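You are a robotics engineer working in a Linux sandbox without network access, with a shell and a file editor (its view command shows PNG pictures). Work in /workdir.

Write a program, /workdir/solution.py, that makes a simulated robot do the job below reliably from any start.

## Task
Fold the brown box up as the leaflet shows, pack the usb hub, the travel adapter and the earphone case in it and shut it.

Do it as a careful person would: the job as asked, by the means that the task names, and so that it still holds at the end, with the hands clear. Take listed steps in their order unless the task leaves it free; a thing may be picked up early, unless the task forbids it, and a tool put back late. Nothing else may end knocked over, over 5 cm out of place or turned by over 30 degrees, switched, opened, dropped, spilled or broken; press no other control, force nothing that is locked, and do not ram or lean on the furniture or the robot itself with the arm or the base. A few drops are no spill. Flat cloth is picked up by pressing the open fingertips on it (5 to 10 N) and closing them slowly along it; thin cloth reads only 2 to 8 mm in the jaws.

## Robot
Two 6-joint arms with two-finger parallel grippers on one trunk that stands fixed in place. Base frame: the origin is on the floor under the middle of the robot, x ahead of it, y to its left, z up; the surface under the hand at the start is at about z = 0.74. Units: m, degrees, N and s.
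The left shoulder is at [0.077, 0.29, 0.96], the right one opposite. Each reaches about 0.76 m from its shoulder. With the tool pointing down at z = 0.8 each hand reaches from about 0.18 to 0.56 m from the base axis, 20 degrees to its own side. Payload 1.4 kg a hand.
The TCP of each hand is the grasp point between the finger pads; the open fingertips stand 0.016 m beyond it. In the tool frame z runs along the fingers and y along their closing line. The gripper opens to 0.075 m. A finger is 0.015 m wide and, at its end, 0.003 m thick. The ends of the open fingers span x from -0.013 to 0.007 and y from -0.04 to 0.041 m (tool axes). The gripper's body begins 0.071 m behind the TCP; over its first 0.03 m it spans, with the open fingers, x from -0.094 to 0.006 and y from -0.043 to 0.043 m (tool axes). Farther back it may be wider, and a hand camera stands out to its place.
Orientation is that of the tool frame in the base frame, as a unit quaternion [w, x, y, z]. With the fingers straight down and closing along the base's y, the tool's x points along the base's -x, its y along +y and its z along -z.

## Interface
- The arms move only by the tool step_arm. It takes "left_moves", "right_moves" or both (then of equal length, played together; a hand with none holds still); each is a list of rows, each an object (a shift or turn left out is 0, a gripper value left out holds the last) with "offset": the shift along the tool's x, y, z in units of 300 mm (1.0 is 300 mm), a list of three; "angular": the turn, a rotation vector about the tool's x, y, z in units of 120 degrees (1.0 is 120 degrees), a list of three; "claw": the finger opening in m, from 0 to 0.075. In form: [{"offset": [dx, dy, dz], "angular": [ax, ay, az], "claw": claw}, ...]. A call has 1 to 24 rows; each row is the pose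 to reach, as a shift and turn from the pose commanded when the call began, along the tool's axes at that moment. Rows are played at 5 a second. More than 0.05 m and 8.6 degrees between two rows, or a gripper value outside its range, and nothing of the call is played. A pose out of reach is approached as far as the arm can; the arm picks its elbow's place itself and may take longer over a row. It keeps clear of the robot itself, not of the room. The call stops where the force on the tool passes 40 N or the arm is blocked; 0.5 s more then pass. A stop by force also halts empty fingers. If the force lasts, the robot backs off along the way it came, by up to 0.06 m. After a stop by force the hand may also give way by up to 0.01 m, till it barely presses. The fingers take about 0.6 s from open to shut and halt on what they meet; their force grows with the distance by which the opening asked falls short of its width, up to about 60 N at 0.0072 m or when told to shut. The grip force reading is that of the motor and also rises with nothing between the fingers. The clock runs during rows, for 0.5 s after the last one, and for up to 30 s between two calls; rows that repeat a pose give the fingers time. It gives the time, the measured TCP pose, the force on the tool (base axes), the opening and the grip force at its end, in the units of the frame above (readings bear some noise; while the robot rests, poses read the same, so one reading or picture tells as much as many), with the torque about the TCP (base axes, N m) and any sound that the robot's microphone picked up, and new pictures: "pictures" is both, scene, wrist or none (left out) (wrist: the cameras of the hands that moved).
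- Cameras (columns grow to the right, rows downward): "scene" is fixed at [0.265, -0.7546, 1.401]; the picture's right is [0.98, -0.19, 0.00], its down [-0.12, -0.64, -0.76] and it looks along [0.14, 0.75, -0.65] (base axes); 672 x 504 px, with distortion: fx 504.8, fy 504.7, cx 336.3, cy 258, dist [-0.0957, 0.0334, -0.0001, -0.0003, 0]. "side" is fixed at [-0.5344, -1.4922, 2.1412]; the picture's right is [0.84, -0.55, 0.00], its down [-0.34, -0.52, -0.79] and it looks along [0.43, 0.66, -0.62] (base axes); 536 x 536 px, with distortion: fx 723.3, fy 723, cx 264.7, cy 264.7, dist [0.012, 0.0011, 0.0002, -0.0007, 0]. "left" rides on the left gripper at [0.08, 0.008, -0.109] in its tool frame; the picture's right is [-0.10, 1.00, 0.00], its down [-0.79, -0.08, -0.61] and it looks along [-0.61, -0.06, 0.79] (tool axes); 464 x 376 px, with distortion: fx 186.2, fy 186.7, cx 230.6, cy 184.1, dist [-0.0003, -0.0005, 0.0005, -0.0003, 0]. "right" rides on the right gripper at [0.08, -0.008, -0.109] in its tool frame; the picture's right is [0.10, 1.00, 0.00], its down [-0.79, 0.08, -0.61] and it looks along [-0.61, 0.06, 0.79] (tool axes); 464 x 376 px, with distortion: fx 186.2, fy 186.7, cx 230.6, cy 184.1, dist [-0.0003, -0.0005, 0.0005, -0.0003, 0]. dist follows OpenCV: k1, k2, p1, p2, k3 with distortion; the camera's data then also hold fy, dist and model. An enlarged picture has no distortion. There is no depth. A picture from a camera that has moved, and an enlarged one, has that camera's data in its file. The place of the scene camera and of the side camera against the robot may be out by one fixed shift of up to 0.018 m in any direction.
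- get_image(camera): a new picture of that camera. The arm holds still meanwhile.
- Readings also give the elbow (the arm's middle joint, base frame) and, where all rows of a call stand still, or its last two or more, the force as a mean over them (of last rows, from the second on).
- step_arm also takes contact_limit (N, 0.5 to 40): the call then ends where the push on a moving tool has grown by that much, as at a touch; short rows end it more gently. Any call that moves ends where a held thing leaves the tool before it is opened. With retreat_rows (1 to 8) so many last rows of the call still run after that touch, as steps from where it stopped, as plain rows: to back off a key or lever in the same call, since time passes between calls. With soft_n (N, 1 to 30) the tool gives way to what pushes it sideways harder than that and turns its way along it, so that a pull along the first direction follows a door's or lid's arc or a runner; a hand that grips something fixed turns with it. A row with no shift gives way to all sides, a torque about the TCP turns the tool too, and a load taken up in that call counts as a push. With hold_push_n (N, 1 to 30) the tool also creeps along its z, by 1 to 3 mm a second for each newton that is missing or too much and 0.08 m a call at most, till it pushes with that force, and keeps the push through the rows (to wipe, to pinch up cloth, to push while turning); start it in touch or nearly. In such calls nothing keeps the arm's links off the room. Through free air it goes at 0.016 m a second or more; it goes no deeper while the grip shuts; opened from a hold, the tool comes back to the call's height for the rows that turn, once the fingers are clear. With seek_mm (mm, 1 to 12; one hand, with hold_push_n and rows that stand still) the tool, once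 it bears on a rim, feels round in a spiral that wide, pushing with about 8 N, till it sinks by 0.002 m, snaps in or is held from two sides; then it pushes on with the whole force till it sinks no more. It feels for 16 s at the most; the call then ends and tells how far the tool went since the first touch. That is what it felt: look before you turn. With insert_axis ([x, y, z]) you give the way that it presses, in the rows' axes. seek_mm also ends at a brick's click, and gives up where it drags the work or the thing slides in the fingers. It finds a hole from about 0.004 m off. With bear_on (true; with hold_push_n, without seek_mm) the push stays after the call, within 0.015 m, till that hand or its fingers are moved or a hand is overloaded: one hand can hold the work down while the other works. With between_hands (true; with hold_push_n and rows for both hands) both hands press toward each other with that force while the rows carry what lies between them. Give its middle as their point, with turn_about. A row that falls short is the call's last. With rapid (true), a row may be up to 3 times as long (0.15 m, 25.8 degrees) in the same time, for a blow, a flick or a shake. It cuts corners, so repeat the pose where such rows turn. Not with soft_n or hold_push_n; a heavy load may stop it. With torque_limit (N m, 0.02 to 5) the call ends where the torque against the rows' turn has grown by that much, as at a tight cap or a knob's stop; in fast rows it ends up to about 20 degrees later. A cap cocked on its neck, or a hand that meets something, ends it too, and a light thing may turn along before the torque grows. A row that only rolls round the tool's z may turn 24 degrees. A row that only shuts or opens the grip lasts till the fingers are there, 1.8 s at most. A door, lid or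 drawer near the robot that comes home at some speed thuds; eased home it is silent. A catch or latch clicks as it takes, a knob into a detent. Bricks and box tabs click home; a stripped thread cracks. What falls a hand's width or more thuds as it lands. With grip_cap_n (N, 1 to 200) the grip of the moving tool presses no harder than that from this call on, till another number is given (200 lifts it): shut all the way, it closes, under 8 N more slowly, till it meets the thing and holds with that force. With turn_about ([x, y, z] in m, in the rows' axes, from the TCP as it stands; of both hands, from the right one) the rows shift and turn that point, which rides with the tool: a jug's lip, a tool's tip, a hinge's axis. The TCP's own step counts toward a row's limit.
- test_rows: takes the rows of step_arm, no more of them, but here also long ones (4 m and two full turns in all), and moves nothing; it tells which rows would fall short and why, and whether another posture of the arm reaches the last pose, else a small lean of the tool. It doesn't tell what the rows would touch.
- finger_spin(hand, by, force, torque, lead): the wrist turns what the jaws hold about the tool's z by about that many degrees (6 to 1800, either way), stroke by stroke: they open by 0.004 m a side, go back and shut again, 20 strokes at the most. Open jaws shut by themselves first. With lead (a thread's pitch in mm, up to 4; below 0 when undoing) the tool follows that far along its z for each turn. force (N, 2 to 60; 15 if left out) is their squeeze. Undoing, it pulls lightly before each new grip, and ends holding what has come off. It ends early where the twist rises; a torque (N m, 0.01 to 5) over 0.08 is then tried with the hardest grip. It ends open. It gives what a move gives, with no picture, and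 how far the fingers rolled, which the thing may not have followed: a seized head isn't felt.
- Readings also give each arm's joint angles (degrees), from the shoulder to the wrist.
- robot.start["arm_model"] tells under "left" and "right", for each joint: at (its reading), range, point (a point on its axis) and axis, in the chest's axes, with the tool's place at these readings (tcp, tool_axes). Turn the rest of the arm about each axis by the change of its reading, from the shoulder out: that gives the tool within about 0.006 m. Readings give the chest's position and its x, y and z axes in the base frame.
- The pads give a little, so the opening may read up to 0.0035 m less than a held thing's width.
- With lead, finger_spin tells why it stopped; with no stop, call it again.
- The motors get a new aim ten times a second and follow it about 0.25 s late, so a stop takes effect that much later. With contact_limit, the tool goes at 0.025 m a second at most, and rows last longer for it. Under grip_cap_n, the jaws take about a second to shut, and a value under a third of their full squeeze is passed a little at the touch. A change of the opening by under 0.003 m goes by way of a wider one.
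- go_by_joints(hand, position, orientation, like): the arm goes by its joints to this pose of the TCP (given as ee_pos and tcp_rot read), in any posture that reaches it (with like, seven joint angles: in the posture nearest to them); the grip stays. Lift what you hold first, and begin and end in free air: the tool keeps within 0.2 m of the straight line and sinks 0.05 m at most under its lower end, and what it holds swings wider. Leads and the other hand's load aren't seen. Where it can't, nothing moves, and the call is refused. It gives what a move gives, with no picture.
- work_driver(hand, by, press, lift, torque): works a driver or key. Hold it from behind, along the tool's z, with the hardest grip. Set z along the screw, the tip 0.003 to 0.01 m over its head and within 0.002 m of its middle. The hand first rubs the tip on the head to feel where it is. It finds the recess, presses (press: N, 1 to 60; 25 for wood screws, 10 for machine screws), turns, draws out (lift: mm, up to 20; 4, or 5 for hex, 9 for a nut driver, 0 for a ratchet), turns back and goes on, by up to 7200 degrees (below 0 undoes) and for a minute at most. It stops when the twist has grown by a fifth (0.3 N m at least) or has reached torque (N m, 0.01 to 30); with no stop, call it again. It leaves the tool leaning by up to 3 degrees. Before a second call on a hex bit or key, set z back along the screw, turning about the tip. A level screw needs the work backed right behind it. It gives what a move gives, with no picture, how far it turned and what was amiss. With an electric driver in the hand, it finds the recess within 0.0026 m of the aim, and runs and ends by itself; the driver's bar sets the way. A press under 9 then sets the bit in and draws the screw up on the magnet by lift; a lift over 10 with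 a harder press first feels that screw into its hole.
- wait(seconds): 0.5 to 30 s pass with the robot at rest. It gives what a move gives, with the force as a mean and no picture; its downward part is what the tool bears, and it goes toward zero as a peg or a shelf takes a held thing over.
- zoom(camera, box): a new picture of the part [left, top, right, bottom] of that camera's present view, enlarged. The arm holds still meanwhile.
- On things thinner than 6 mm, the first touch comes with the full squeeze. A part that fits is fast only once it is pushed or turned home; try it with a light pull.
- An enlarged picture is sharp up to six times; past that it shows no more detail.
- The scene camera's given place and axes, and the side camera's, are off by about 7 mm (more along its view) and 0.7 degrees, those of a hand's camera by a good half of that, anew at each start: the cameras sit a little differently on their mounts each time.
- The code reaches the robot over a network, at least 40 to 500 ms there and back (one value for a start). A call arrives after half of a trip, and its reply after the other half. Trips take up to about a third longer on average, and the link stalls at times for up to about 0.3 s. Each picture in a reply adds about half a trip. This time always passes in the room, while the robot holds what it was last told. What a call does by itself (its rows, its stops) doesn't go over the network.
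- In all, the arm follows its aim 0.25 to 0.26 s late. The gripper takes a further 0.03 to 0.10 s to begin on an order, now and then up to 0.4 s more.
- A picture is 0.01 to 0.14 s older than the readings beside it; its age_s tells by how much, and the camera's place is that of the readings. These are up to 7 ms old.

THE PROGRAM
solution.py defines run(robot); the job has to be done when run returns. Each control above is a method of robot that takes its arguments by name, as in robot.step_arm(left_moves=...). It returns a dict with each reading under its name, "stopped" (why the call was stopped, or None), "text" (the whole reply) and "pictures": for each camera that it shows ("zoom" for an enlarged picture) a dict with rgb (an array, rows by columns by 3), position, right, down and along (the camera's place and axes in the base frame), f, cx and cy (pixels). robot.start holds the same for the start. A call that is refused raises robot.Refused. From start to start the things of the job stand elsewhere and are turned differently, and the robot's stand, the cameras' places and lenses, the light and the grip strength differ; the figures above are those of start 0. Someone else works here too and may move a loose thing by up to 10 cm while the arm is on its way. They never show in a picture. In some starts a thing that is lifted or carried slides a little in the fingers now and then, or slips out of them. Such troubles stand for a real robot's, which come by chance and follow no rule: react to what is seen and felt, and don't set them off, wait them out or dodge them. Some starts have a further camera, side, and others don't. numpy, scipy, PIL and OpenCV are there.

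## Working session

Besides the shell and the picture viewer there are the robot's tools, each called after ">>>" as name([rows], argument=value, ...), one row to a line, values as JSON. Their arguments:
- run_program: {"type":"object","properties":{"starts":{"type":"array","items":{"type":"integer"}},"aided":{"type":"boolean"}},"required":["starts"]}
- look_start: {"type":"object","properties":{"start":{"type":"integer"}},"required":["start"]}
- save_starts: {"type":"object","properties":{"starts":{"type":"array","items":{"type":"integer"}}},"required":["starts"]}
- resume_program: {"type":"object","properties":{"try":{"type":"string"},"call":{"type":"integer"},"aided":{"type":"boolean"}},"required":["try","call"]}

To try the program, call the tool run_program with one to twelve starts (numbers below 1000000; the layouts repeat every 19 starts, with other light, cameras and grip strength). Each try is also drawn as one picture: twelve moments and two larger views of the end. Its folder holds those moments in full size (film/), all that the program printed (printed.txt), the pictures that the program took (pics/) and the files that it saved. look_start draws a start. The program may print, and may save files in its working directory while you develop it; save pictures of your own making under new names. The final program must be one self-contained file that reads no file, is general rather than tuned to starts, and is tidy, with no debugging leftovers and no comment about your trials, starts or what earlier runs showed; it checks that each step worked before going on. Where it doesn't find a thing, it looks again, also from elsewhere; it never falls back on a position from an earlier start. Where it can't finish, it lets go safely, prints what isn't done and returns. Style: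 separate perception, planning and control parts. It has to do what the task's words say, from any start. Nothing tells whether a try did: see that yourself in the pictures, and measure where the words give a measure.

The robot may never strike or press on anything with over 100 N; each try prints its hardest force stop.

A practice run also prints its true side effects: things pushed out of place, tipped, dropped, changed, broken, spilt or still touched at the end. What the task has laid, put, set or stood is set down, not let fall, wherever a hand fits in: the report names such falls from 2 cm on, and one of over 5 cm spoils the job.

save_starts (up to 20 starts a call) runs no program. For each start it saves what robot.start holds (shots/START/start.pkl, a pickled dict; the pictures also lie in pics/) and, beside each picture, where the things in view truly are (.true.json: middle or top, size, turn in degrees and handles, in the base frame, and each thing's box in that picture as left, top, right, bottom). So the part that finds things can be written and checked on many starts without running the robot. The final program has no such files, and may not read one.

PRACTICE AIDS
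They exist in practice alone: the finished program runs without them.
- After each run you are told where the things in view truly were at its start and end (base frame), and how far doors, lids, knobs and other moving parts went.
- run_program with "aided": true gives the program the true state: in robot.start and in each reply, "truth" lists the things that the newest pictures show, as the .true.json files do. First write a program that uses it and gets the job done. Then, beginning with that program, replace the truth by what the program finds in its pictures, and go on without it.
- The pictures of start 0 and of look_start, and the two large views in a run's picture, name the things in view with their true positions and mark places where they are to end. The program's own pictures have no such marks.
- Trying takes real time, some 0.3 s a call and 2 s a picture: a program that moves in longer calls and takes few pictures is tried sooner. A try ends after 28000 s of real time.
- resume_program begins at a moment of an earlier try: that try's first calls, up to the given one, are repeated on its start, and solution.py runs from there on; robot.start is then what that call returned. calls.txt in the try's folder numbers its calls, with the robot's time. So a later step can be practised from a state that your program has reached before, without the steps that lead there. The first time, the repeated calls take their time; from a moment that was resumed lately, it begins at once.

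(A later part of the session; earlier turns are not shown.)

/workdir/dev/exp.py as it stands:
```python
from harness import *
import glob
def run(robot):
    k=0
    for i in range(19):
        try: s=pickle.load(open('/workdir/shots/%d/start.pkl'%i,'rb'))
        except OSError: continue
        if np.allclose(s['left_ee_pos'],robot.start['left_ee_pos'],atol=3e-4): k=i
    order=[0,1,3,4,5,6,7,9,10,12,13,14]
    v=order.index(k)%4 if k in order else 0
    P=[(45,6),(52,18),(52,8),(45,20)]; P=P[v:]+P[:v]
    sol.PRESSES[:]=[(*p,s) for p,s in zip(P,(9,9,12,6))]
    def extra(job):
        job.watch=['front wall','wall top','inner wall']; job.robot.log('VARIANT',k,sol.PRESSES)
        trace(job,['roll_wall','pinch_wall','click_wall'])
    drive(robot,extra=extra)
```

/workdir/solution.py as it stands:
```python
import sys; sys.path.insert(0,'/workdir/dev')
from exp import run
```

```bash
cd /workdir; cat > dev/tl.py <<'E'
import sys,re,glob
run=sys.argv[1]; mode=sys.argv[2]
for s in sys.argv[3:]:
    L=open('/workdir/runs/%s_start%s/log.txt'%(run,s)).read().split('\n')
    print('==',s,[l for l in L if 'VARIANT' in l][:1])
    on=False; att=0
    for l in L:
        if 'STEP 10' in l: on=True
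        if 'STEP 11' in l: break
        if not on: continue
        if 'LET GO' in l: att+=1; print('  LETGO',l.split('Trouble:')[-1][:60]); 
        if mode=='roll' and att: break
        if 'MSG' in l: print(l[:110])
        if ' T ' in l:
            m=re.findall(r'([lr]) \[([^\]]*)\] e\[([^\]]*)\] F\[([^\]]*)\] w(\d+)',l); d={x[0]:x for x in m}
            ang=' '.join(re.findall(r'(?:fw|top|in)=(-?\d+)',l))
            f=lambda x:'%s (%s) F(%s) w%s'%(x[0],' '.join('%.0f'%float(v) for v in x[1].split()),' '.join(x[3].split()),x[4])
            rolling='r' in d and float(d['r'][1].split()[2])<10
            if mode=='roll' and rolling: print(l.split()[0],f(d['l']),'|',ang)
            if mode=='click' and not rolling: print(l.split()[0],*[f(x) for x in m],'|',ang)
E
python dev/tl.py 098 roll 3 4 5 6 7 9 10 12 13 14 | awk '{printf "%s%s", $0, (NR%2?"      ":"\n")}' | cut -c1-200 | head -120; grep -n "def roll_wall" -A32 src_v2/g_fold.py
```

```text
== 3 ['[0 0] VARIANT 3 [(52, 8, 9), (45, 20, 9), (45, 6, 12), (52, 18, 6)]']      [491 l (0 193 8) F(0 0 0) w0 | 0 2 21
[494 l (-3 146 65) F(0 -1 0) w0 | 29 10 37      [496 l (-2 143 68) F(0 -1 0) w12 | 35 11 38
[498 l (-1 136 72) F(0 -2 1) w24 | 43 11 39      [500 l (-0 127 72) F(0 -2 1) w36 | 54 11 39
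[502 l (0 115 73) F(0 -3 1) w47 | 65 11 39      [504 l (1 97 70) F(0 -2 0) w48 | 80 10 39
[506 l (1 84 61) F(0 -2 -2) w48 | 90 12 41      [508 l (-0 79 51) F(0 -2 -4) w48 | 90 29 52
[510 l (0 79 44) F(0 -1 -5) w48 | 90 44 55      [512 l (-0 78 41) F(0 -1 -6) w45 | 90 47 61
[514 l (-5 71 27) F(0 -1 -7) w40 | 87 49 80      [516 l (-5 75 24) F(0 0 -5) w30 | 88 49 95
[517 1069]   MSG stopped in row 4 (left hand): the held thing left the tool; the commanded pose is now the mea      [520 1072]   MSG stopped in row 3 (left hand): the held thing left the tool; the com
[524 l (-5 79 23) F(0 0 -3) w20 | 89 46 112      [526 l (-6 83 22) F(0 0 -4) w8 | 91 57 122
[529 l (7 82 32) F(0 0 0) w13 | 90 47 120        LETGO  the tabs haven't clicked
== 4 ['[0 0] VARIANT 4 [(45, 20, 9), (45, 6, 9), (52, 18, 12), (52, 8, 6)]']      [495 l (0 192 10) F(0 0 0) w0 | 0 3 20
[498 l (-4 146 66) F(0 -1 0) w0 | 26 13 38      [500 l (-3 144 68) F(0 -1 0) w12 | 32 13 40
[502 l (-3 136 72) F(0 -2 1) w24 | 40 14 42      [504 l (1 128 72) F(0 -3 1) w36 | 53 13 38
[506 l (1 116 72) F(0 -3 1) w48 | 66 12 36      [508 l (1 95 70) F(0 -3 0) w48 | 81 11 36
[510 l (0 83 62) F(0 -2 -2) w48 | 90 13 38      [512 l (-0 78 52) F(0 -1 -4) w48 | 90 23 55
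[514 l (-0 78 44) F(0 -1 -6) w48 | 90 27 72      [516 l (0 78 42) F(0 -1 -6) w45 | 90 26 82
[518 l (-0 75 37) F(0 -1 -7) w40 | 90 25 97      [519 1298]   MSG stopped in row 5 (left hand): the held thing left the tool; the commanded pose is now the mea
[523 l (-4 74 28) F(0 0 -7) w30 | 89 24 115      [525 l (-4 78 26) F(0 0 -3) w20 | 90 33 122
[527 l (-4 83 24) F(0 0 -4) w8 | 91 57 122      [530 l (7 82 31) F(0 0 0) w12 | 90 47 123
[544 1348]   MSG stopped in row 2 (left hand): the held thing left the tool; the commanded pose is now the mea        LETGO  the tabs haven't clicked
== 5 ['[0 0] VARIANT 5 [(45, 6, 9), (52, 18, 9), (52, 8, 12), (45, 20, 6)]']      [429 l (2 197 6) F(0 0 0) w0 | 0 0 19
[432 l (-4 147 63) F(0 -1 0) w0 | 28 9 37      [434 l (-4 146 66) F(0 -1 0) w12 | 35 9 37
[436 l (-4 137 72) F(0 -2 1) w24 | 44 10 38      [438 l (-0 124 74) F(0 -3 2) w36 | 57 10 38
[440 l (0 116 75) F(0 -3 1) w48 | 65 10 39      [442 l (0 96 71) F(0 -3 -1) w48 | 74 13 47
[444 l (0 82 59) F(0 -2 -3) w48 | 81 13 65      [446 l (-0 81 43) F(0 -1 -5) w48 | 82 13 96
[448 l (-0 78 41) F(0 -1 -5) w48 | 86 12 100      [450 l (-0 77 37) F(0 -1 -4) w45 | 88 12 109
[452 l (-1 71 32) F(0 -1 -4) w40 | 89 10 116      [454 l (-0 74 31) F(0 1 -4) w30 | 90 13 122
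[456 l (-1 76 30) F(0 0 -3) w21 | 90 25 125      [458 l (-0 82 28) F(0 0 -4) w8 | 91 56 123
[461 l (0 80 29) F(0 0 0) w14 | 90 46 122        LETGO  the tabs haven't clicked
== 6 ['[0 0] VARIANT 6 [(52, 18, 9), (52, 8, 9), (45, 20, 12), (45, 6, 6)]']      [428 l (-0 196 2) F(0 0 0) w0 | 0 1 12
[430 l (-1 148 68) F(0 -1 0) w0 | 30 14 30      [432 l (-1 144 70) F(0 -1 0) w12 | 38 14 29
[434 l (0 135 73) F(0 -2 0) w24 | 49 13 28      [436 l (2 128 72) F(0 -2 0) w36 | 60 10 24
[438 l (2 119 68) F(0 -3 0) w48 | 72 9 22      [440 l (2 97 68) F(0 -3 1) w48 | 88 8 21
[442 l (1 86 62) F(0 -2 0) w48 | 91 16 30      [444 l (0 78 52) F(0 -2 -3) w48 | 91 45 31
[446 l (1 78 46) F(0 -2 -5) w48 | 91 60 31      [448 l (1 77 42) F(0 -2 -6) w45 | 91 70 34
[450 l (1 72 30) F(0 -1 -7) w40 | 90 94 32      [452 l (1 72 27) F(0 0 -6) w30 | 88 97 41
[453 1069]   MSG stopped in row 3 (left hand): the held thing left the tool; the commanded pose is now the mea      [456 1073]   MSG stopped in row 5 (left hand): the held thing left the tool; the com
[460 l (0 77 25) F(0 0 -3) w20 | 89 97 60      [462 l (0 78 25) F(0 0 -4) w17 | 90 88 74
  LETGO  the front wall isn't rolled in      == 7 ['[0 0] VARIANT 7 [(52, 8, 9), (45, 20, 9), (45, 6, 12), (52, 18, 6)]']
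[453 l (-3 195 -0) F(0 0 0) w0 | 0 1 12      [456 l (-3 145 68) F(0 -1 0) w0 | 32 12 29
[458 l (-3 144 69) F(0 -1 0) w12 | 40 11 27      [460 l (-1 136 72) F(0 -2 0) w24 | 49 11 27
[462 l (0 127 73) F(0 -3 1) w36 | 61 10 25      [464 l (3 116 68) F(0 -3 1) w48 | 74 8 22
[466 l (2 98 66) F(0 -2 1) w48 | 88 7 21      [468 l (1 89 61) F(0 -2 0) w48 | 90 15 29
[470 l (-1 81 52) F(0 -3 -2) w48 | 91 43 31      [472 l (-1 78 46) F(0 -2 -4) w48 | 91 61 31
[474 l (-0 72 40) F(0 -2 -5) w44 | 90 75 28      [476 l (-0 72 31) F(0 -1 -5) w40 | 90 92 29
[477 1060]   MSG stopped in row 4 (left hand): the held thing left the tool; the commanded pose is now the mea      [481 l (-0 73 29) F(0 0 -5) w30 | 88 97 38
[483 l (-0 77 27) F(0 0 -3) w20 | 89 97 55      [485 l (-0 79 27) F(0 0 -4) w16 | 89 94 66
  LETGO  the front wall isn't rolled in      == 9 ['[0 0] VARIANT 9 [(45, 20, 9), (45, 6, 9), (52, 18, 12), (52, 8, 6)]']
[472 l (-2 193 10) F(0 0 0) w0 | 0 1 20      [475 l (-2 146 68) F(0 -1 0) w0 | 27 11 40
[477 l (-2 144 70) F(0 -1 0) w12 | 32 12 42      [479 l (-2 137 72) F(0 -2 0) w24 | 37 14 46
[481 l (-0 127 74) F(0 -3 1) w35 | 51 12 42      [483 l (0 115 75) F(0 -3 0) w48 | 62 12 42
[485 l (-1 96 70) F(0 -2 -2) w48 | 77 12 42      [487 l (-1 81 62) F(0 -2 -3) w48 | 90 12 44
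[489 l (-1 77 49) F(0 -1 -6) w48 | 90 17 70      [491 l (-1 78 41) F(0 0 -6) w48 | 90 16 91
[493 l (-1 79 37) F(0 0 -6) w45 | 90 16 104      [495 l (-1 73 31) F(0 0 -6) w40 | 87 14 115
[497 l (-1 76 26) F(0 1 -5) w30 | 90 14 129      [499 l (-1 76 25) F(0 0 -3) w21 | 90 21 131
[501 l (-1 82 24) F(0 0 -4) w8 | 91 57 122      [504 l (7 81 32) F(0 0 0) w13 | 90 45 122
  LETGO  the tabs haven't clicked      == 10 ['[0 0] VARIANT 10 [(45, 6, 9), (52, 18, 9), (52, 8, 12), (45, 20, 6)]']
[387 l (1 194 8) F(0 0 0) w0 | 0 1 20      [389 l (-2 146 67) F(0 -1 0) w0 | 29 10 38
[391 l (-1 145 69) F(0 -1 0) w12 | 34 10 39      [393 l (-0 136 72) F(0 -2 1) w24 | 42 12 43
[395 l (2 126 75) F(0 -3 1) w36 | 54 11 42      [397 l (2 114 75) F(0 -3 0) w48 | 63 12 44
[399 l (2 95 70) F(0 -2 -2) w48 | 72 13 54      [401 l (2 83 58) F(0 -1 -4) w48 | 76 13 74
[403 l (2 79 44) F(0 -1 -5) w48 | 80 13 96      [405 l (1 77 42) F(0 0 -4) w48 | 84 12 99
[407 l (1 77 37) F(0 0 -4) w45 | 86 12 109      [409 l (1 73 32) F(0 0 -4) w40 | 88 11 117
[411 l (1 74 26) F(0 1 -4) w30 | 90 10 130      [412 931]   MSG stopped in row 4 (left hand): the held thing left the tool; the commanded pose is now the meas
[416 l (0 78 26) F(0 0 -3) w21 | 90 26 128      [418 l (-0 83 24) F(0 0 -4) w8 | 91 57 122
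[421 l (6 82 31) F(0 0 0) w13 | 90 43 118        LETGO  the tabs haven't clicked
== 12 ['[0 0] VARIANT 12 [(52, 18, 9), (52, 8, 9), (45, 20, 12), (45, 6, 6)]']      [473 l (-1 195 8) F(0 0 0) w0 | 0 0 19
[475 l (-4 147 67) F(0 -1 0) w0 | 27 10 39      [477 l (-3 146 68) F(0 -1 0) w12 | 32 11 40
[479 l (-4 137 72) F(0 -2 1) w24 | 39 13 44      [481 l (-0 126 74) F(0 -3 1) w36 | 52 12 42
[483 l (-0 115 75) F(0 -3 1) w48 | 63 11 41      [485 l (-0 95 70) F(0 -3 -2) w48 | 71 13 51
[487 l (-0 84 59) F(0 -2 -3) w48 | 75 13 69      [489 l (-1 79 44) F(0 -2 -5) w48 | 78 13 94
[491 l (-2 80 40) F(0 -1 -5) w48 | 79 13 101      [493 l (-1 77 38) F(0 -1 -4) w44 | 82 12 105
[495 l (-2 75 32) F(0 -1 -4) w40 | 86 11 116      [497 l (-1 73 28) F(0 0 -4) w30 | 89 10 128
[499 l (-1 76 26) F(0 0 -3) w21 | 90 17 133      [501 l (-1 82 25) F(0 0 -4) w8 | 91 55 124
[504 l (3 81 28) F(0 0 0) w14 | 90 44 124        LETGO  the tabs haven't clicked
== 13 ['[0 0] VARIANT 13 [(52, 8, 9), (45, 20, 9), (45, 6, 12), (52, 18, 6)]']      [408 l (-0 196 4) F(0 0 0) w0 | 0 2 11
[411 l (-5 148 67) F(0 -1 0) w0 | 29 14 28      [413 l (-4 146 68) F(0 -1 0) w12 | 36 13 28
[415 l (-3 136 74) F(0 -2 1) w24 | 48 13 28      [417 l (1 127 74) F(0 -3 1) w36 | 61 11 24
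[419 l (1 118 70) F(0 -3 0) w47 | 73 9 21      [421 l (0 98 67) F(0 -3 0) w48 | 88 8 21
[423 l (0 86 62) F(0 -3 -1) w47 | 92 16 28      [425 l (-2 79 52) F(0 -3 -4) w47 | 92 46 30
[427 l (-1 79 50) F(0 -2 -5) w48 | 92 52 30      [429 l (-0 78 50) F(0 -2 -6) w45 | 92 54 33
[431 l (-0 76 50) F(0 -2 -7) w40 | 92 56 35      [433 l (-0 72 50) F(0 -2 -7) w30 | 91 56 40
[435 l (0 78 33) F(0 0 -3) w19 | 89 86 70      [437 l (1 78 33) F(0 0 -4) w14 | 90 82 81
  LETGO  the front wall isn't rolled in      == 14 ['[0 0] VARIANT 14 [(45, 20, 9), (45, 6, 9), (52, 18, 12), (52, 8, 6)]']
[453 l (-1 197 1) F(0 0 0) w0 | 0 1 12      [456 l (1 147 68) F(0 -1 0) w0 | 29 14 32
[458 l (1 145 69) F(0 -1 0) w12 | 36 13 31      [460 l (1 136 73) F(0 -2 0) w24 | 46 14 31
[462 l (3 123 75) F(0 -3 1) w36 | 63 10 26      [464 l (5 116 71) F(0 -2 0) w48 | 73 9 24
[466 l (4 99 68) F(0 -2 -1) w48 | 86 9 23      [468 l (3 88 61) F(0 -2 -2) w48 | 91 15 30
[470 l (4 80 50) F(0 -2 -4) w48 | 91 47 34      [472 l (4 79 46) F(0 -2 -5) w48 | 91 60 34
[474 l (4 75 39) F(0 -2 -6) w45 | 91 73 36      [476 l (3 73 28) F(0 -1 -7) w40 | 88 93 35
[477 1040]   MSG stopped in row 4 (left hand): the held thing left the tool; the commanded pose is now the mea      [480 1044]   MSG stopped in row 3 (left hand): the held thing left the tool; the com
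[484 l (2 73 26) F(0 0 -6) w30 | 89 97 41      [486 l (1 79 24) F(0 0 -3) w19 | 89 97 63
[488 l (2 78 24) F(0 0 -4) w17 | 90 86 76        LETGO  the front wall isn't rolled in
163:    def roll_wall(self):
164-        """Raise the front wall from its end, turn the inner wall over the ears and pinch the two together."""
165-        arms, at, bias = self.arms, self.wall_finger, np.zeros(2)
166-        angles = vec(*map(self.box.angle, FRONT_FLAT[0]))
167-        y, z = wall_point(*angles)
168-        flat = angles[0] < 20 and angles.sum() < 50
169-        self.travel({"left": at(y + 17, z + 12, 30, 0 if flat else 48)[0]}, 0.0 if flat else 0.048)
170-        self.box.either(FRONT_SPRUNG, FRONT_FLAT, FRONT_LOCKED)
171-        if flat:
172-            arms.follow({"left": [at(y + 13, z, 30), at(y + 6, z, 30)]}, 0.005)
173-            arms.settle("left", 0.0015, 1)
174-            arms.follow({"left": [at(y, z, 30, 0, (-1, 0)), at(y - 2, z + 1, 30, 0, (-3, 0))]
175-                         + [at(*p, 30, 0, f) for *p, f in [(183, 18, (-3, 0.3)), (172, 35, (-2, 0.3)), (152, 50, (-1.5, 0)),
176-                                                           (120, 58, (-1.5, 0))] if p[1] > z + 5]}, 0.006)
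177-            arms.follow({"left": [at(120, 60, 32, 48, (-1.5, 0))]}, 0.01, claw={"left": 0.048})
178-            arms.follow({"left": [at(104, 70, 32, 48, (-1.5, 0)), at(88, 72, 32, 48, (-1.5, -0.5))]}, 0.006)
179-            over = [(76, 69), (65, 64)]
180-        else:
181-            arms.follow({"left": [at(y + 8, z + 2, 30, 48), at(y, z, 30, 48, (-1, 0))]}, 0.006)
182-            over = [wall_point(*angles + (vec(76, 30, 74) - angles) * t) for t in (0.2, 0.4, 0.6, 0.8)]
183-        for y, z, lean, gap, force in [(*p, 29, 48, (-1.5, -0.7)) for p in over] + [
184-                (58, 57, 22, 48, (-1.5, -1.5)), (56, 51, 18, 47, (-1, -2)), (56, 45, 14, 45, (-1, -2.5)),
185-                (60, 36, 9, 40, (-1, -3)), (67, 28, 3, 30, (-1, -3))]:
186-            arms.follow({"left": [at(y, z, lean, gap, bias + force)]}, 0.004, 3, claw={"left": gap * MM})
187-            miss = self.finger("left", (0, -1, 0))[1:] - (y, z)
188-            bias = vec(bias[0] - 0.15 * miss[0], np.clip(bias[1] - 0.3 * miss[1], -4, 2))
189-        arms.follow({"left": [at(72, 23, 0, 22, (0, -3))]}, 0.006, claw={"left": 0.02}, rest=2)
190-        arms.follow({"left": [at(78, 21, 0, 10, (0, -4))]}, 0.006, claw={"left": 0.0}, grip_cap_n=200, rest=10)
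191-        if not 0.005 < arms.width("left") < 0.014:
192-            raise Trouble("the front wall isn't rolled in")
193-
194-    def click_wall(self):
195-        """While the left jaws keep the rolled wall together, the right hand presses its tabs home."""
```

```bash
cd /workdir; python dev/tl.py 098 click 3 4 5 | cut -c1-120 | grep -v "the held thing" | head -120; grep -n "def start_inner_wall" -A22 src/h_job.py; grep -n "def lock_front" -A32 src/h_job.py
```

```text
== 3 ['[0 0] VARIANT 3 [(52, 8, 9), (45, 20, 9), (45, 6, 12), (52, 18, 6)]']
[536 l (9 84 34) F(0 0 0) w8 r (-63 91 72) F(0 0 0) w0 | 90 58 121
[538 l (10 86 33) F(0 0 0) w8 r (-59 93 57) F(0 0 -13) w0 | 90 59 120
[541 l (13 85 28) F(0 0 -23) w8 r (-58 93 57) F(0 0 -13) w0 | 90 61 119
[543 l (12 85 32) F(0 0 0) w8 r (-58 93 57) F(0 0 -13) w0 | 90 61 119
[546 l (11 85 33) F(0 0 0) w13 r (-58 94 57) F(0 0 -13) w0 | 89 63 108
[549 l (11 86 33) F(0 0 0) w8 r (-60 103 70) F(0 0 0) w0 | 90 62 117
[551 l (12 87 34) F(0 0 0) w8 r (-64 101 55) F(0 0 -12) w0 | 90 62 118
[554 l (15 85 30) F(0 0 -23) w8 r (-63 101 55) F(0 0 -12) w0 | 90 62 118
[556 l (13 85 34) F(0 0 0) w8 r (-63 101 55) F(0 0 -12) w0 | 90 62 118
[559 l (10 83 33) F(0 0 0) w13 r (-63 101 54) F(0 0 -12) w0 | 89 72 100
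[562 l (8 76 34) F(0 0 0) w9 r (-65 86 66) F(0 0 0) w0 | 90 68 112
[564 l (9 76 34) F(0 0 0) w8 r (-59 86 54) F(0 0 -13) w0 | 90 68 112
[567 l (13 78 29) F(0 0 -27) w9 r (-59 88 54) F(0 0 -13) w0 | 90 68 112
[569 l (10 78 34) F(0 0 0) w9 r (-59 88 54) F(0 0 -13) w0 | 90 68 112
[572 l (10 77 35) F(0 0 0) w13 r (-59 88 54) F(0 0 -13) w0 | 89 72 98
[575 l (11 84 36) F(0 0 0) w9 r (-60 97 69) F(0 0 0) w0 | 90 69 111
[577 l (12 85 36) F(0 0 0) w9 r (-62 102 57) F(0 0 -12) w0 | 90 70 110
[580 l (14 84 32) F(0 0 -16) w9 r (-63 102 57) F(0 0 -12) w0 | 90 70 110
[582 l (13 84 35) F(0 0 0) w9 r (-63 102 57) F(0 0 -12) w0 | 90 70 110
[584 l (12 84 35) F(0 0 0) w9 r (-64 102 58) F(0 0 0) w0 | 90 69 111
[586 l (12 84 35) F(0 0 0) w9 r (-63 -21 89) F(0 0 0) w0 | 90 68 112
[589 l (11 82 90) F(0 0 0) w30 r (-63 -21 89) F(0 0 0) w0 | 52 41 72
  LETGO  the tabs haven't clicked
[641 l (8 84 33) F(0 0 0) w8 r (-62 92 74) F(0 0 0) w0 | 90 60 120
[643 l (9 84 33) F(0 0 0) w8 r (-62 90 57) F(0 0 -13) w0 | 90 60 119
[646 l (12 83 29) F(0 0 -23) w8 r (-61 90 57) F(0 0 -13) w0 | 90 61 119
[648 l (9 83 33) F(0 0 0) w8 r (-61 90 57) F(0 0 -13) w0 | 90 61 119
[651 l (9 82 33) F(0 0 0) w13 r (-62 91 57) F(0 0 -13) w0 | 89 68 102
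[654 l (9 83 34) F(0 0 0) w9 r (-61 102 69) F(0 0 0) w0 | 90 69 111
[656 l (9 83 33) F(0 0 0) w9 r (-62 102 55) F(0 0 -12) w0 | 90 69 111
[659 l (13 84 29) F(0 0 -23) w9 r (-61 103 55) F(0 0 -12) w0 | 90 70 110
[661 l (11 84 33) F(0 0 0) w9 r (-61 103 54) F(0 0 -12) w0 | 90 70 110
[664 l (8 83 33) F(0 0 0) w13 r (-61 103 55) F(0 0 -12) w0 | 90 70 106
[667 l (6 76 33) F(0 0 0) w9 r (-65 87 68) F(0 0 0) w0 | 90 68 112
[669 l (6 76 33) F(0 0 0) w9 r (-59 86 54) F(0 0 -13) w0 | 90 68 112
[671 1286]   MSG heard: click, click
[672 l (10 77 26) F(0 0 -27) w9 r (-58 87 53) F(0 0 -13) w0 | 90 81 100
[674 l (8 77 32) F(0 0 0) w9 r (-59 90 57) F(0 0 0) w0 | 90 81 99
[676 l (8 78 32) F(0 0 0) w9 r (-62 -21 90) F(0 0 0) w0 | 90 81 99
[679 l (12 82 90) F(0 0 0) w30 r (-62 -22 90) F(0 0 0) w0 | 90 80 99
== 4 ['[0 0] VARIANT 4 [(45, 20, 9), (45, 6, 9), (52, 18, 12), (52, 8, 6)]']
[535 l (9 84 34) F(0 0 0) w8 r (-60 104 73) F(0 0 0) w0 | 91 57 122
[537 l (9 85 34) F(0 0 0) w8 r (-63 102 56) F(0 0 -13) w0 | 90 58 121
[540 l (11 84 27) F(0 0 -23) w8 r (-63 102 56) F(0 0 -13) w0 | 90 60 120
[542 l (10 84 33) F(0 0 0) w8 r (-63 102 56) F(0 0 -13) w0 | 90 60 119
[548 l (8 84 32) F(0 0 0) w13 r (-63 104 56) F(0 0 -13) w0 | 89 64 106
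[551 l (7 78 33) F(0 0 0) w8 r (-64 87 66) F(0 0 0) w0 | 90 64 116
[553 l (7 79 32) F(0 0 0) w8 r (-60 86 56) F(0 0 -14) w0 | 90 64 116
[556 l (10 79 27) F(0 0 -23) w8 r (-60 87 56) F(0 0 -14) w0 | 90 65 115
[558 l (9 79 33) F(0 0 0) w8 r (-60 87 56) F(0 0 -14) w0 | 90 65 115
[561 l (8 80 29) F(0 0 0) w13 r (-60 87 56) F(0 0 -14) w0 | 90 67 107
[564 l (7 86 30) F(0 0 0) w9 r (-59 98 70) F(0 0 0) w0 | 90 67 113
[566 l (9 87 30) F(0 0 0) w9 r (-64 104 59) F(0 0 -13) w0 | 90 66 114
[569 l (11 87 22) F(0 0 -27) w9 r (-63 103 58) F(0 0 -13) w0 | 90 67 113
[571 l (9 87 28) F(0 0 0) w9 r (-63 104 58) F(0 0 -13) w0 | 90 67 113
[574 l (7 86 28) F(0 0 0) w13 r (-64 104 58) F(0 0 -13) w0 | 90 69 103
[577 l (6 78 31) F(0 0 0) w9 r (-63 89 67) F(0 0 0) w0 | 90 72 108
[579 l (9 78 30) F(0 0 0) w9 r (-59 90 58) F(0 0 -13) w0 | 90 72 108
[582 l (12 79 23) F(0 0 -16) w9 r (-57 91 57) F(0 0 -13) w0 | 90 72 108
[584 l (11 80 27) F(0 0 0) w9 r (-57 91 57) F(0 0 -13) w0 | 90 72 108
[586 l (12 82 28) F(0 0 0) w9 r (-58 93 60) F(0 0 0) w0 | 90 72 108
[588 l (12 84 28) F(0 0 0) w9 r (-62 -21 89) F(0 0 0) w0 | 90 72 108
[591 l (10 82 90) F(0 0 0) w30 r (-62 -21 89) F(0 0 0) w0 | 52 41 72
  LETGO  the tabs haven't clicked
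[642 l (10 86 34) F(0 0 0) w8 r (-63 105 73) F(0 0 0) w0 | 90 60 120
[644 l (12 87 34) F(0 0 0) w8 r (-57 106 56) F(0 0 -13) w0 | 90 60 119
[647 l (15 87 27) F(0 0 -23) w8 r (-57 107 56) F(0 0 -13) w0 | 90 61 118
[649 l (13 86 33) F(0 0 0) w8 r (-57 108 56) F(0 0 -13) w0 | 90 61 118
[652 l (12 88 36) F(0 0 0) w13 r (-57 108 55) F(0 0 -13) w0 | 89 71 103
[655 l (11 82 37) F(0 0 0) w9 r (-60 89 68) F(0 0 0) w0 | 90 67 113
[657 l (12 83 38) F(0 0 0) w9 r (-60 90 56) F(0 0 -14) w0 | 90 67 113
[660 l (15 83 32) F(0 0 -23) w9 r (-59 91 56) F(0 0 -14) w0 | 90 68 112
[662 l (12 83 35) F(0 0 0) w9 r (-59 91 56) F(0 0 -14) w0 | 90 68 112
[665 l (11 84 32) F(0 0 0) w13 r (-59 91 56) F(0 0 -14) w0 | 90 70 105
[668 l (11 86 33) F(0 0 0) w9 r (-65 102 68) F(0 0 0) w0 | 90 68 112
[670 l (11 87 33) F(0 0 0) w9 r (-62 103 58) F(0 0 -13) w0 | 90 68 112
[673 l (14 88 25) F(0 0 -27) w9 r (-62 104 58) F(0 0 -13) w0 | 90 69 111
[675 l (13 87 33) F(0 0 0) w9 r (-62 104 58) F(0 0 -13) w0 | 90 69 111
[678 l (11 85 35) F(0 0 0) w13 r (-62 104 58) F(0 0 -13) w0 | 90 70 105
[681 l (8 78 36) F(0 0 0) w9 r (-64 92 68) F(0 0 0) w0 | 90 68 112
[683 l (10 79 36) F(0 0 0) w9 r (-62 94 58) F(0 0 -14) w0 | 90 68 112
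[686 l (13 80 30) F(0 0 -16) w9 r (-61 95 58) F(0 0 -14) w0 | 90 68 112
[688 l (12 81 34) F(0 0 0) w9 r (-61 95 58) F(0 0 -14) w0 | 90 68 112
[690 l (12 81 34) F(0 0 0) w9 r (-61 95 60) F(0 0 0) w0 | 90 68 112
[692 l (12 81 34) F(0 0 0) w9 r (-64 -23 90) F(0 0 0) w0 | 90 68 112
[695 l (9 86 90) F(0 0 0) w30 r (-64 -24 90) F(0 0 0) w0 | 52 41 72
  LETGO  the tabs haven't clicked
[746 l (10 86 33) F(0 0 0) w8 r (-64 106 72) F(0 0 0) w0 | 90 60 119
[748 l (11 86 32) F(0 0 0) w8 r (-56 104 56) F(0 0 -13) w0 | 90 60 119
[751 l (14 85 26) F(0 0 -23) w8 r (-55 104 56) F(0 0 -13) w0 | 90 61 118
[753 l (13 84 32) F(0 0 0) w8 r (-55 104 56) F(0 0 -13) w0 | 90 62 118
[756 l (9 84 34) F(0 0 0) w13 r (-55 105 55) F(0 0 -13) w0 | 89 71 104
[759 l (8 77 35) F(0 0 0) w9 r (-64 87 67) F(0 0 0) w0 | 90 67 113
[761 l (10 80 35) F(0 0 0) w9 r (-58 90 56) F(0 0 -14) w0 | 90 68 112
[764 l (13 81 28) F(0 0 -23) w9 r (-57 92 56) F(0 0 -14) w0 | 90 69 111
[766 l (12 82 34) F(0 0 0) w9 r (-57 92 56) F(0 0 -14) w0 | 90 69 111
[769 l (10 81 32) F(0 0 0) w13 r (-57 92 56) F(0 0 -14) w0 | 90 70 106
[772 l (9 84 33) F(0 0 0) w9 r (-64 101 70) F(0 0 0) w0 | 90 68 112
[774 l (9 84 32) F(0 0 0) w9 r (-62 103 58) F(0 0 -13) w0 | 90 68 112
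[777 l (14 86 26) F(0 0 -27) w9 r (-62 103 58) F(0 0 -13) w0 | 90 69 111
[779 l (11 85 32) F(0 0 0) w9 r (-62 104 58) F(0 0 -13) w0 | 90 69 111
[782 l (10 83 32) F(0 0 0) w13 r (-62 104 58) F(0 0 -13) w0 | 89 73 99
[785 l (6 78 33) F(0 0 0) w9 r (-65 89 67) F(0 0 0) w0 | 90 68 112
[787 l (6 79 33) F(0 0 0) w9 r (-61 94 58) F(0 0 -14) w0 | 90 69 111
[790 l (8 82 28) F(0 0 -16) w9 r (-59 95 58) F(0 0 -14) w0 | 90 68 112
[792 l (7 81 32) F(0 0 0) w9 r (-59 95 58) F(0 0 -14) w0 | 90 68 112
[794 l (7 81 32) F(0 0 0) w9 r (-59 97 60) F(0 0 0) w0 | 90 68 112
[796 l (7 82 32) F(0 0 0) w9 r (-63 -20 89) F(0 0 0) w0 | 90 68 112
[799 l (9 83 90) F(0 0 0) w30 r (-64 -20 90) F(0 0 0) w0 | 52 42 72
  LETGO  the tabs haven't clicked
[850 l (10 86 33) F(0 0 0) w8 r (-61 106 70) F(0 0 0) w0 | 90 60 120
[852 l (11 87 33) F(0 0 0) w8 r (-64 104 56) F(0 0 -14) w0 | 90 61 119
[855 l (13 87 26) F(0 0 -23) w8 r (-64 105 56) F(0 0 -14) w0 | 90 63 116
[857 l (10 87 31) F(0 0 0) w9 r (-65 105 55) F(0 0 -14) w0 | 90 64 115
[860 l (10 87 34) F(0 0 0) w13 r (-65 105 55) F(0 0 -14) w0 | 89 72 102
[863 l (9 80 34) F(0 0 0) w9 r (-63 88 69) F(0 0 0) w0 | 90 67 113
[865 l (9 81 34) F(0 0 0) w9 r (-60 88 56) F(0 0 -14) w0 | 90 68 112
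[868 l (12 81 28) F(0 0 -23) w9 r (-60 89 56) F(0 0 -14) w0 | 90 70 110
[870 l (10 81 34) F(0 0 0) w9 r (-60 89 56) F(0 0 -14) w0 | 90 71 109
39:    def start_inner_wall(self):
40-        """Lift the end of the front wall off the table, for a finger to get under it later."""
41-        self.prise("left", Crease("inner wall", (0, 144.5, 1.5), (0, 1, 0), 47.8, 156), DOWN, 11)
42-
43-    def raise_side(self, k):
44-        crease = Crease(END[k] + " side", (k * 81.5, 40, 1.5), (k, 0, 0), 50, 167)
45-
46-        def measure():
47-            low = self.box.angle(crease.name) < 65
48-            for end in () if low else ("front", "back"):
49-                self.box.expect("%s %s ear" % (END[k], end), -7, 12)
50-            self.stand_by("right")
51-            self.look_from("left", *SIDE_VIEWS[k][not low])
52-        self.place_box(self.station + (DRAWN_IN if k > 0 else PUSHED_OUT))
53-        self.prise("left", crease, rz(-90) @ DOWN, 16 - 2 * k, 1 - 2 * k, SIDE_VIEWS[k][0])
54-        self.fold("left", crease, ry(8 * k) @ rx(-22) @ rz(-90) @ DOWN, 85, 148,
55-                  ((-k * 50, -55, 3), rx(35) @ rz(90 + 20 * k) @ DOWN), measure, staged=True)
56-
57-    def fold_ear(self, k, hand):
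58-        name = "%s %s ear" % (END[k], "front" if hand == "left" else "back")
59-        view = (-35 - 25 * k, SIDE[hand] * 30, 80), rz(SIDE[hand] * (30 * k - 90)) @ DOWN
60-        if self.box.cases:
61-            self.look_from(hand, *view)
78:    def lock_front(self):
79-        if self.front_is_locked():
80-            return
81-        self.place_box(self.station, (0.012, 0.02, 5))
82-        self.stand_by("right")
83-        self.look_from("left", (0, 170, 95), rx(-25) @ DOWN)
84-        self.hold("right", (0, -56, 3), rx(35) @ rz(90) @ DOWN)
85-        self.arms.clicks = 0
86-        if self.box.angle("front wall") < 80:
87-            self.roll_wall()
88-        else:
89-            self.travel({"left": self.wall_finger(66, 48, 0, 32)[0]}, 0.032)
90-        self.pinch_wall()
91-        self.click_wall()
92-        if not self.front_is_locked():
93-            raise Trouble("the tabs haven't clicked")
94-
95-    def fold_lid_part(self, k):
96-        """The near wing (-1), the flap (0) or the far wing (1)."""
97-        self.place_box(self.station, (0.012, 0.02, 5))
98-        holder = (0, -190, 3), rx(-42) @ DOWN
99-        if k:
100-            crease = Crease(END[k] + " wing", (k * 77.2, -250, 1.5), (k, 0, 0), 41.6, 147)
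101-            self.prise("right", crease, rz(90) @ DOWN, 17, 1 - 2 * k)
102-            crease.point[1], R = -260, ry(8 * k) @ rx(30) @ rz(90) @ DOWN
103-            self.fold("right", crease, R, 86, 154, holder, partial(self.look_from, "right", (k * 30, -270, 80), R, 0.045))
104-        else:
105-            crease, R = Crease("flap", (0, -300.7, 1.5), (0, -1, 0), 40.3, 143), rx(10) @ DOWN
106-            self.prise("right", crease, DOWN, 17)
107-            self.fold("right", crease, R, 56, 107, holder, partial(self.look_from, "right", (0, -275, 80), R, 0.045))
108-
109-    def raise_back_wall(self):
110-        for _ in range(3):
```

```bash
cd /workdir; python dev/tl.py 098 click 4 9 13 5 10 12| cut -c1-110 | grep -v "the held thing" | grep -B4 -A1 "click, \|heard" | head -40; sed -n '/def click_wall/,/def raise_back/p' src_v2/g_fold.py; sed -n '/def click_wall/,/def raise_back/p' runs/096_start2/solution.py | head -3; grep -h "heard" runs/096_start*/log.txt | head -20; for s in 2 6 7 8 9 11 12 14 15 16 17 18; do echo -n "$s: "; grep -o " in=[0-9]*([0-9]*)" runs/096_start$s/log.txt | head -4 | tr '\n' ' '; echo; done
```

```text
[870 l (10 81 34) F(0 0 0) w9 r (-60 89 56) F(0 0 -14) w0 | 90 71 109
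[873 l (15 83 40) F(0 0 0) w13 r (-60 90 56) F(0 0 -14) w0 | 90 70 108
[876 l (15 85 40) F(0 0 0) w9 r (-62 101 69) F(0 0 0) w0 | 90 67 113
[878 l (16 86 41) F(0 0 0) w9 r (-61 103 58) F(0 0 -14) w0 | 90 68 112
[880 1959]   MSG heard: click, click
[881 l (17 86 31) F(0 0 -27) w9 r (-60 104 56) F(0 0 -14) w0 | 90 81 100
--
[620 l (3 84 51) F(0 0 0) w8 r (-62 100 53) F(0 0 -13) w0 | 89 64 105
[623 l (6 84 37) F(0 0 0) w13 r (-62 99 52) F(0 0 -13) w0 | 89 79 88
[626 l (7 81 38) F(0 0 0) w9 r (-63 85 66) F(0 0 0) w0 | 90 68 112
[628 l (8 81 37) F(0 0 0) w9 r (-66 88 54) F(0 0 -13) w0 | 90 68 112
[630 1193]   MSG heard: click, click
[631 l (14 81 13) F(0 0 -23) w9 r (-66 90 53) F(0 0 -13) w0 | 90 81 100
--
[622 l (7 78 34) F(0 0 0) w9 r (-65 87 67) F(0 0 0) w0 | 90 68 112
[624 l (7 78 34) F(0 0 0) w9 r (-64 87 55) F(0 0 -14) w0 | 90 68 112
[627 l (8 79 26) F(0 0 -27) w9 r (-63 87 54) F(0 0 -14) w0 | 90 74 106
[629 l (7 79 32) F(0 0 0) w9 r (-63 87 54) F(0 0 -14) w0 | 90 76 104
[630 1187]   MSG heard: click, click
[632 l (16 81 40) F(0 0 0) w13 r (-63 87 54) F(0 0 -14) w0 | 90 80 100
    def click_wall(self):
        """While the left jaws keep the rolled wall together, the right hand presses its tabs home."""
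        arms, R = self.arms, rx(45) @ rz(-45) @ DOWN

        def loose(y, z, gap, turn):
            lean = ry(turn) @ DOWN
            return self.pose(vec(0, y, z) + lean[:, 1] * gap / 2, lean)
        arms.grip("left", 0.013)
        arms.follow({"left": loose(76, 26, 13, 20)}, turn=3)
        arms.follow({"left": loose(78, 26, 10, 20)}, claw={"left": 0.0095}, rest=4)
        self.travel({"right": self.pose((-62, 0, 80), R)})
        y = self.finger("left")[1] + 6
        arms.follow({"right": self.pose((-62, y, 68), R)})
        for force in (15, 20, 24, 27, 30):
            if arms.clicks >= 2:
                break
            try:
                arms.follow({"right": [(self.pose((-62, y, 52), R), self.push(-force * UP))]}, 0.004, rest=4)
            except Trouble:
                continue
        arms.follow({"right": [self.pose(p, R) for p in ((-62, y, 54), (-62, y, 70), (-62, 0, 90))]}, 0.012)
        arms.grip("left", 0.03)
        arms.follow({"left": [loose(83, 42, 0, 20), loose(83, 62, 0, 10), loose(83, 90, 0, 0)]}, 0.015, slack=0.03, rest=2)

    def raise_back(self):
[504 1147]   MSG heard: thud
[475 1046]   MSG heard: click, click
[530 1082]   MSG heard: click, click
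[467 991]   MSG heard: click, click
[569 1152]   MSG heard: click, click
[432 916]   MSG heard: click, click
2:  in=12(12)  in=12(12)  in=78(76)  in=74(76) 
6: 
7:  in=11(11)  in=12(12)  in=11(69)  in=44(69) 
8:  in=13(13)  in=13(13)  in=101(100)  in=101(100) 
9: 
11:  in=11(10)  in=19(20)  in=19(20)  in=55(120) 
12:  in=10(10)  in=19(20)  in=19(20)  in=19(20) 
14:  in=11(10)  in=21(20)  in=21(20) 
15:  in=11(11)  in=12(11) 
16:  in=12(12)  in=12(12)  in=59(76)  in=59(76) 
17:  in=11(11)  in=18(20)  in=18(20)  in=66(77) 
18:  in=11(8)  in=11(8)  in=101(100)  in=101(100) 
```

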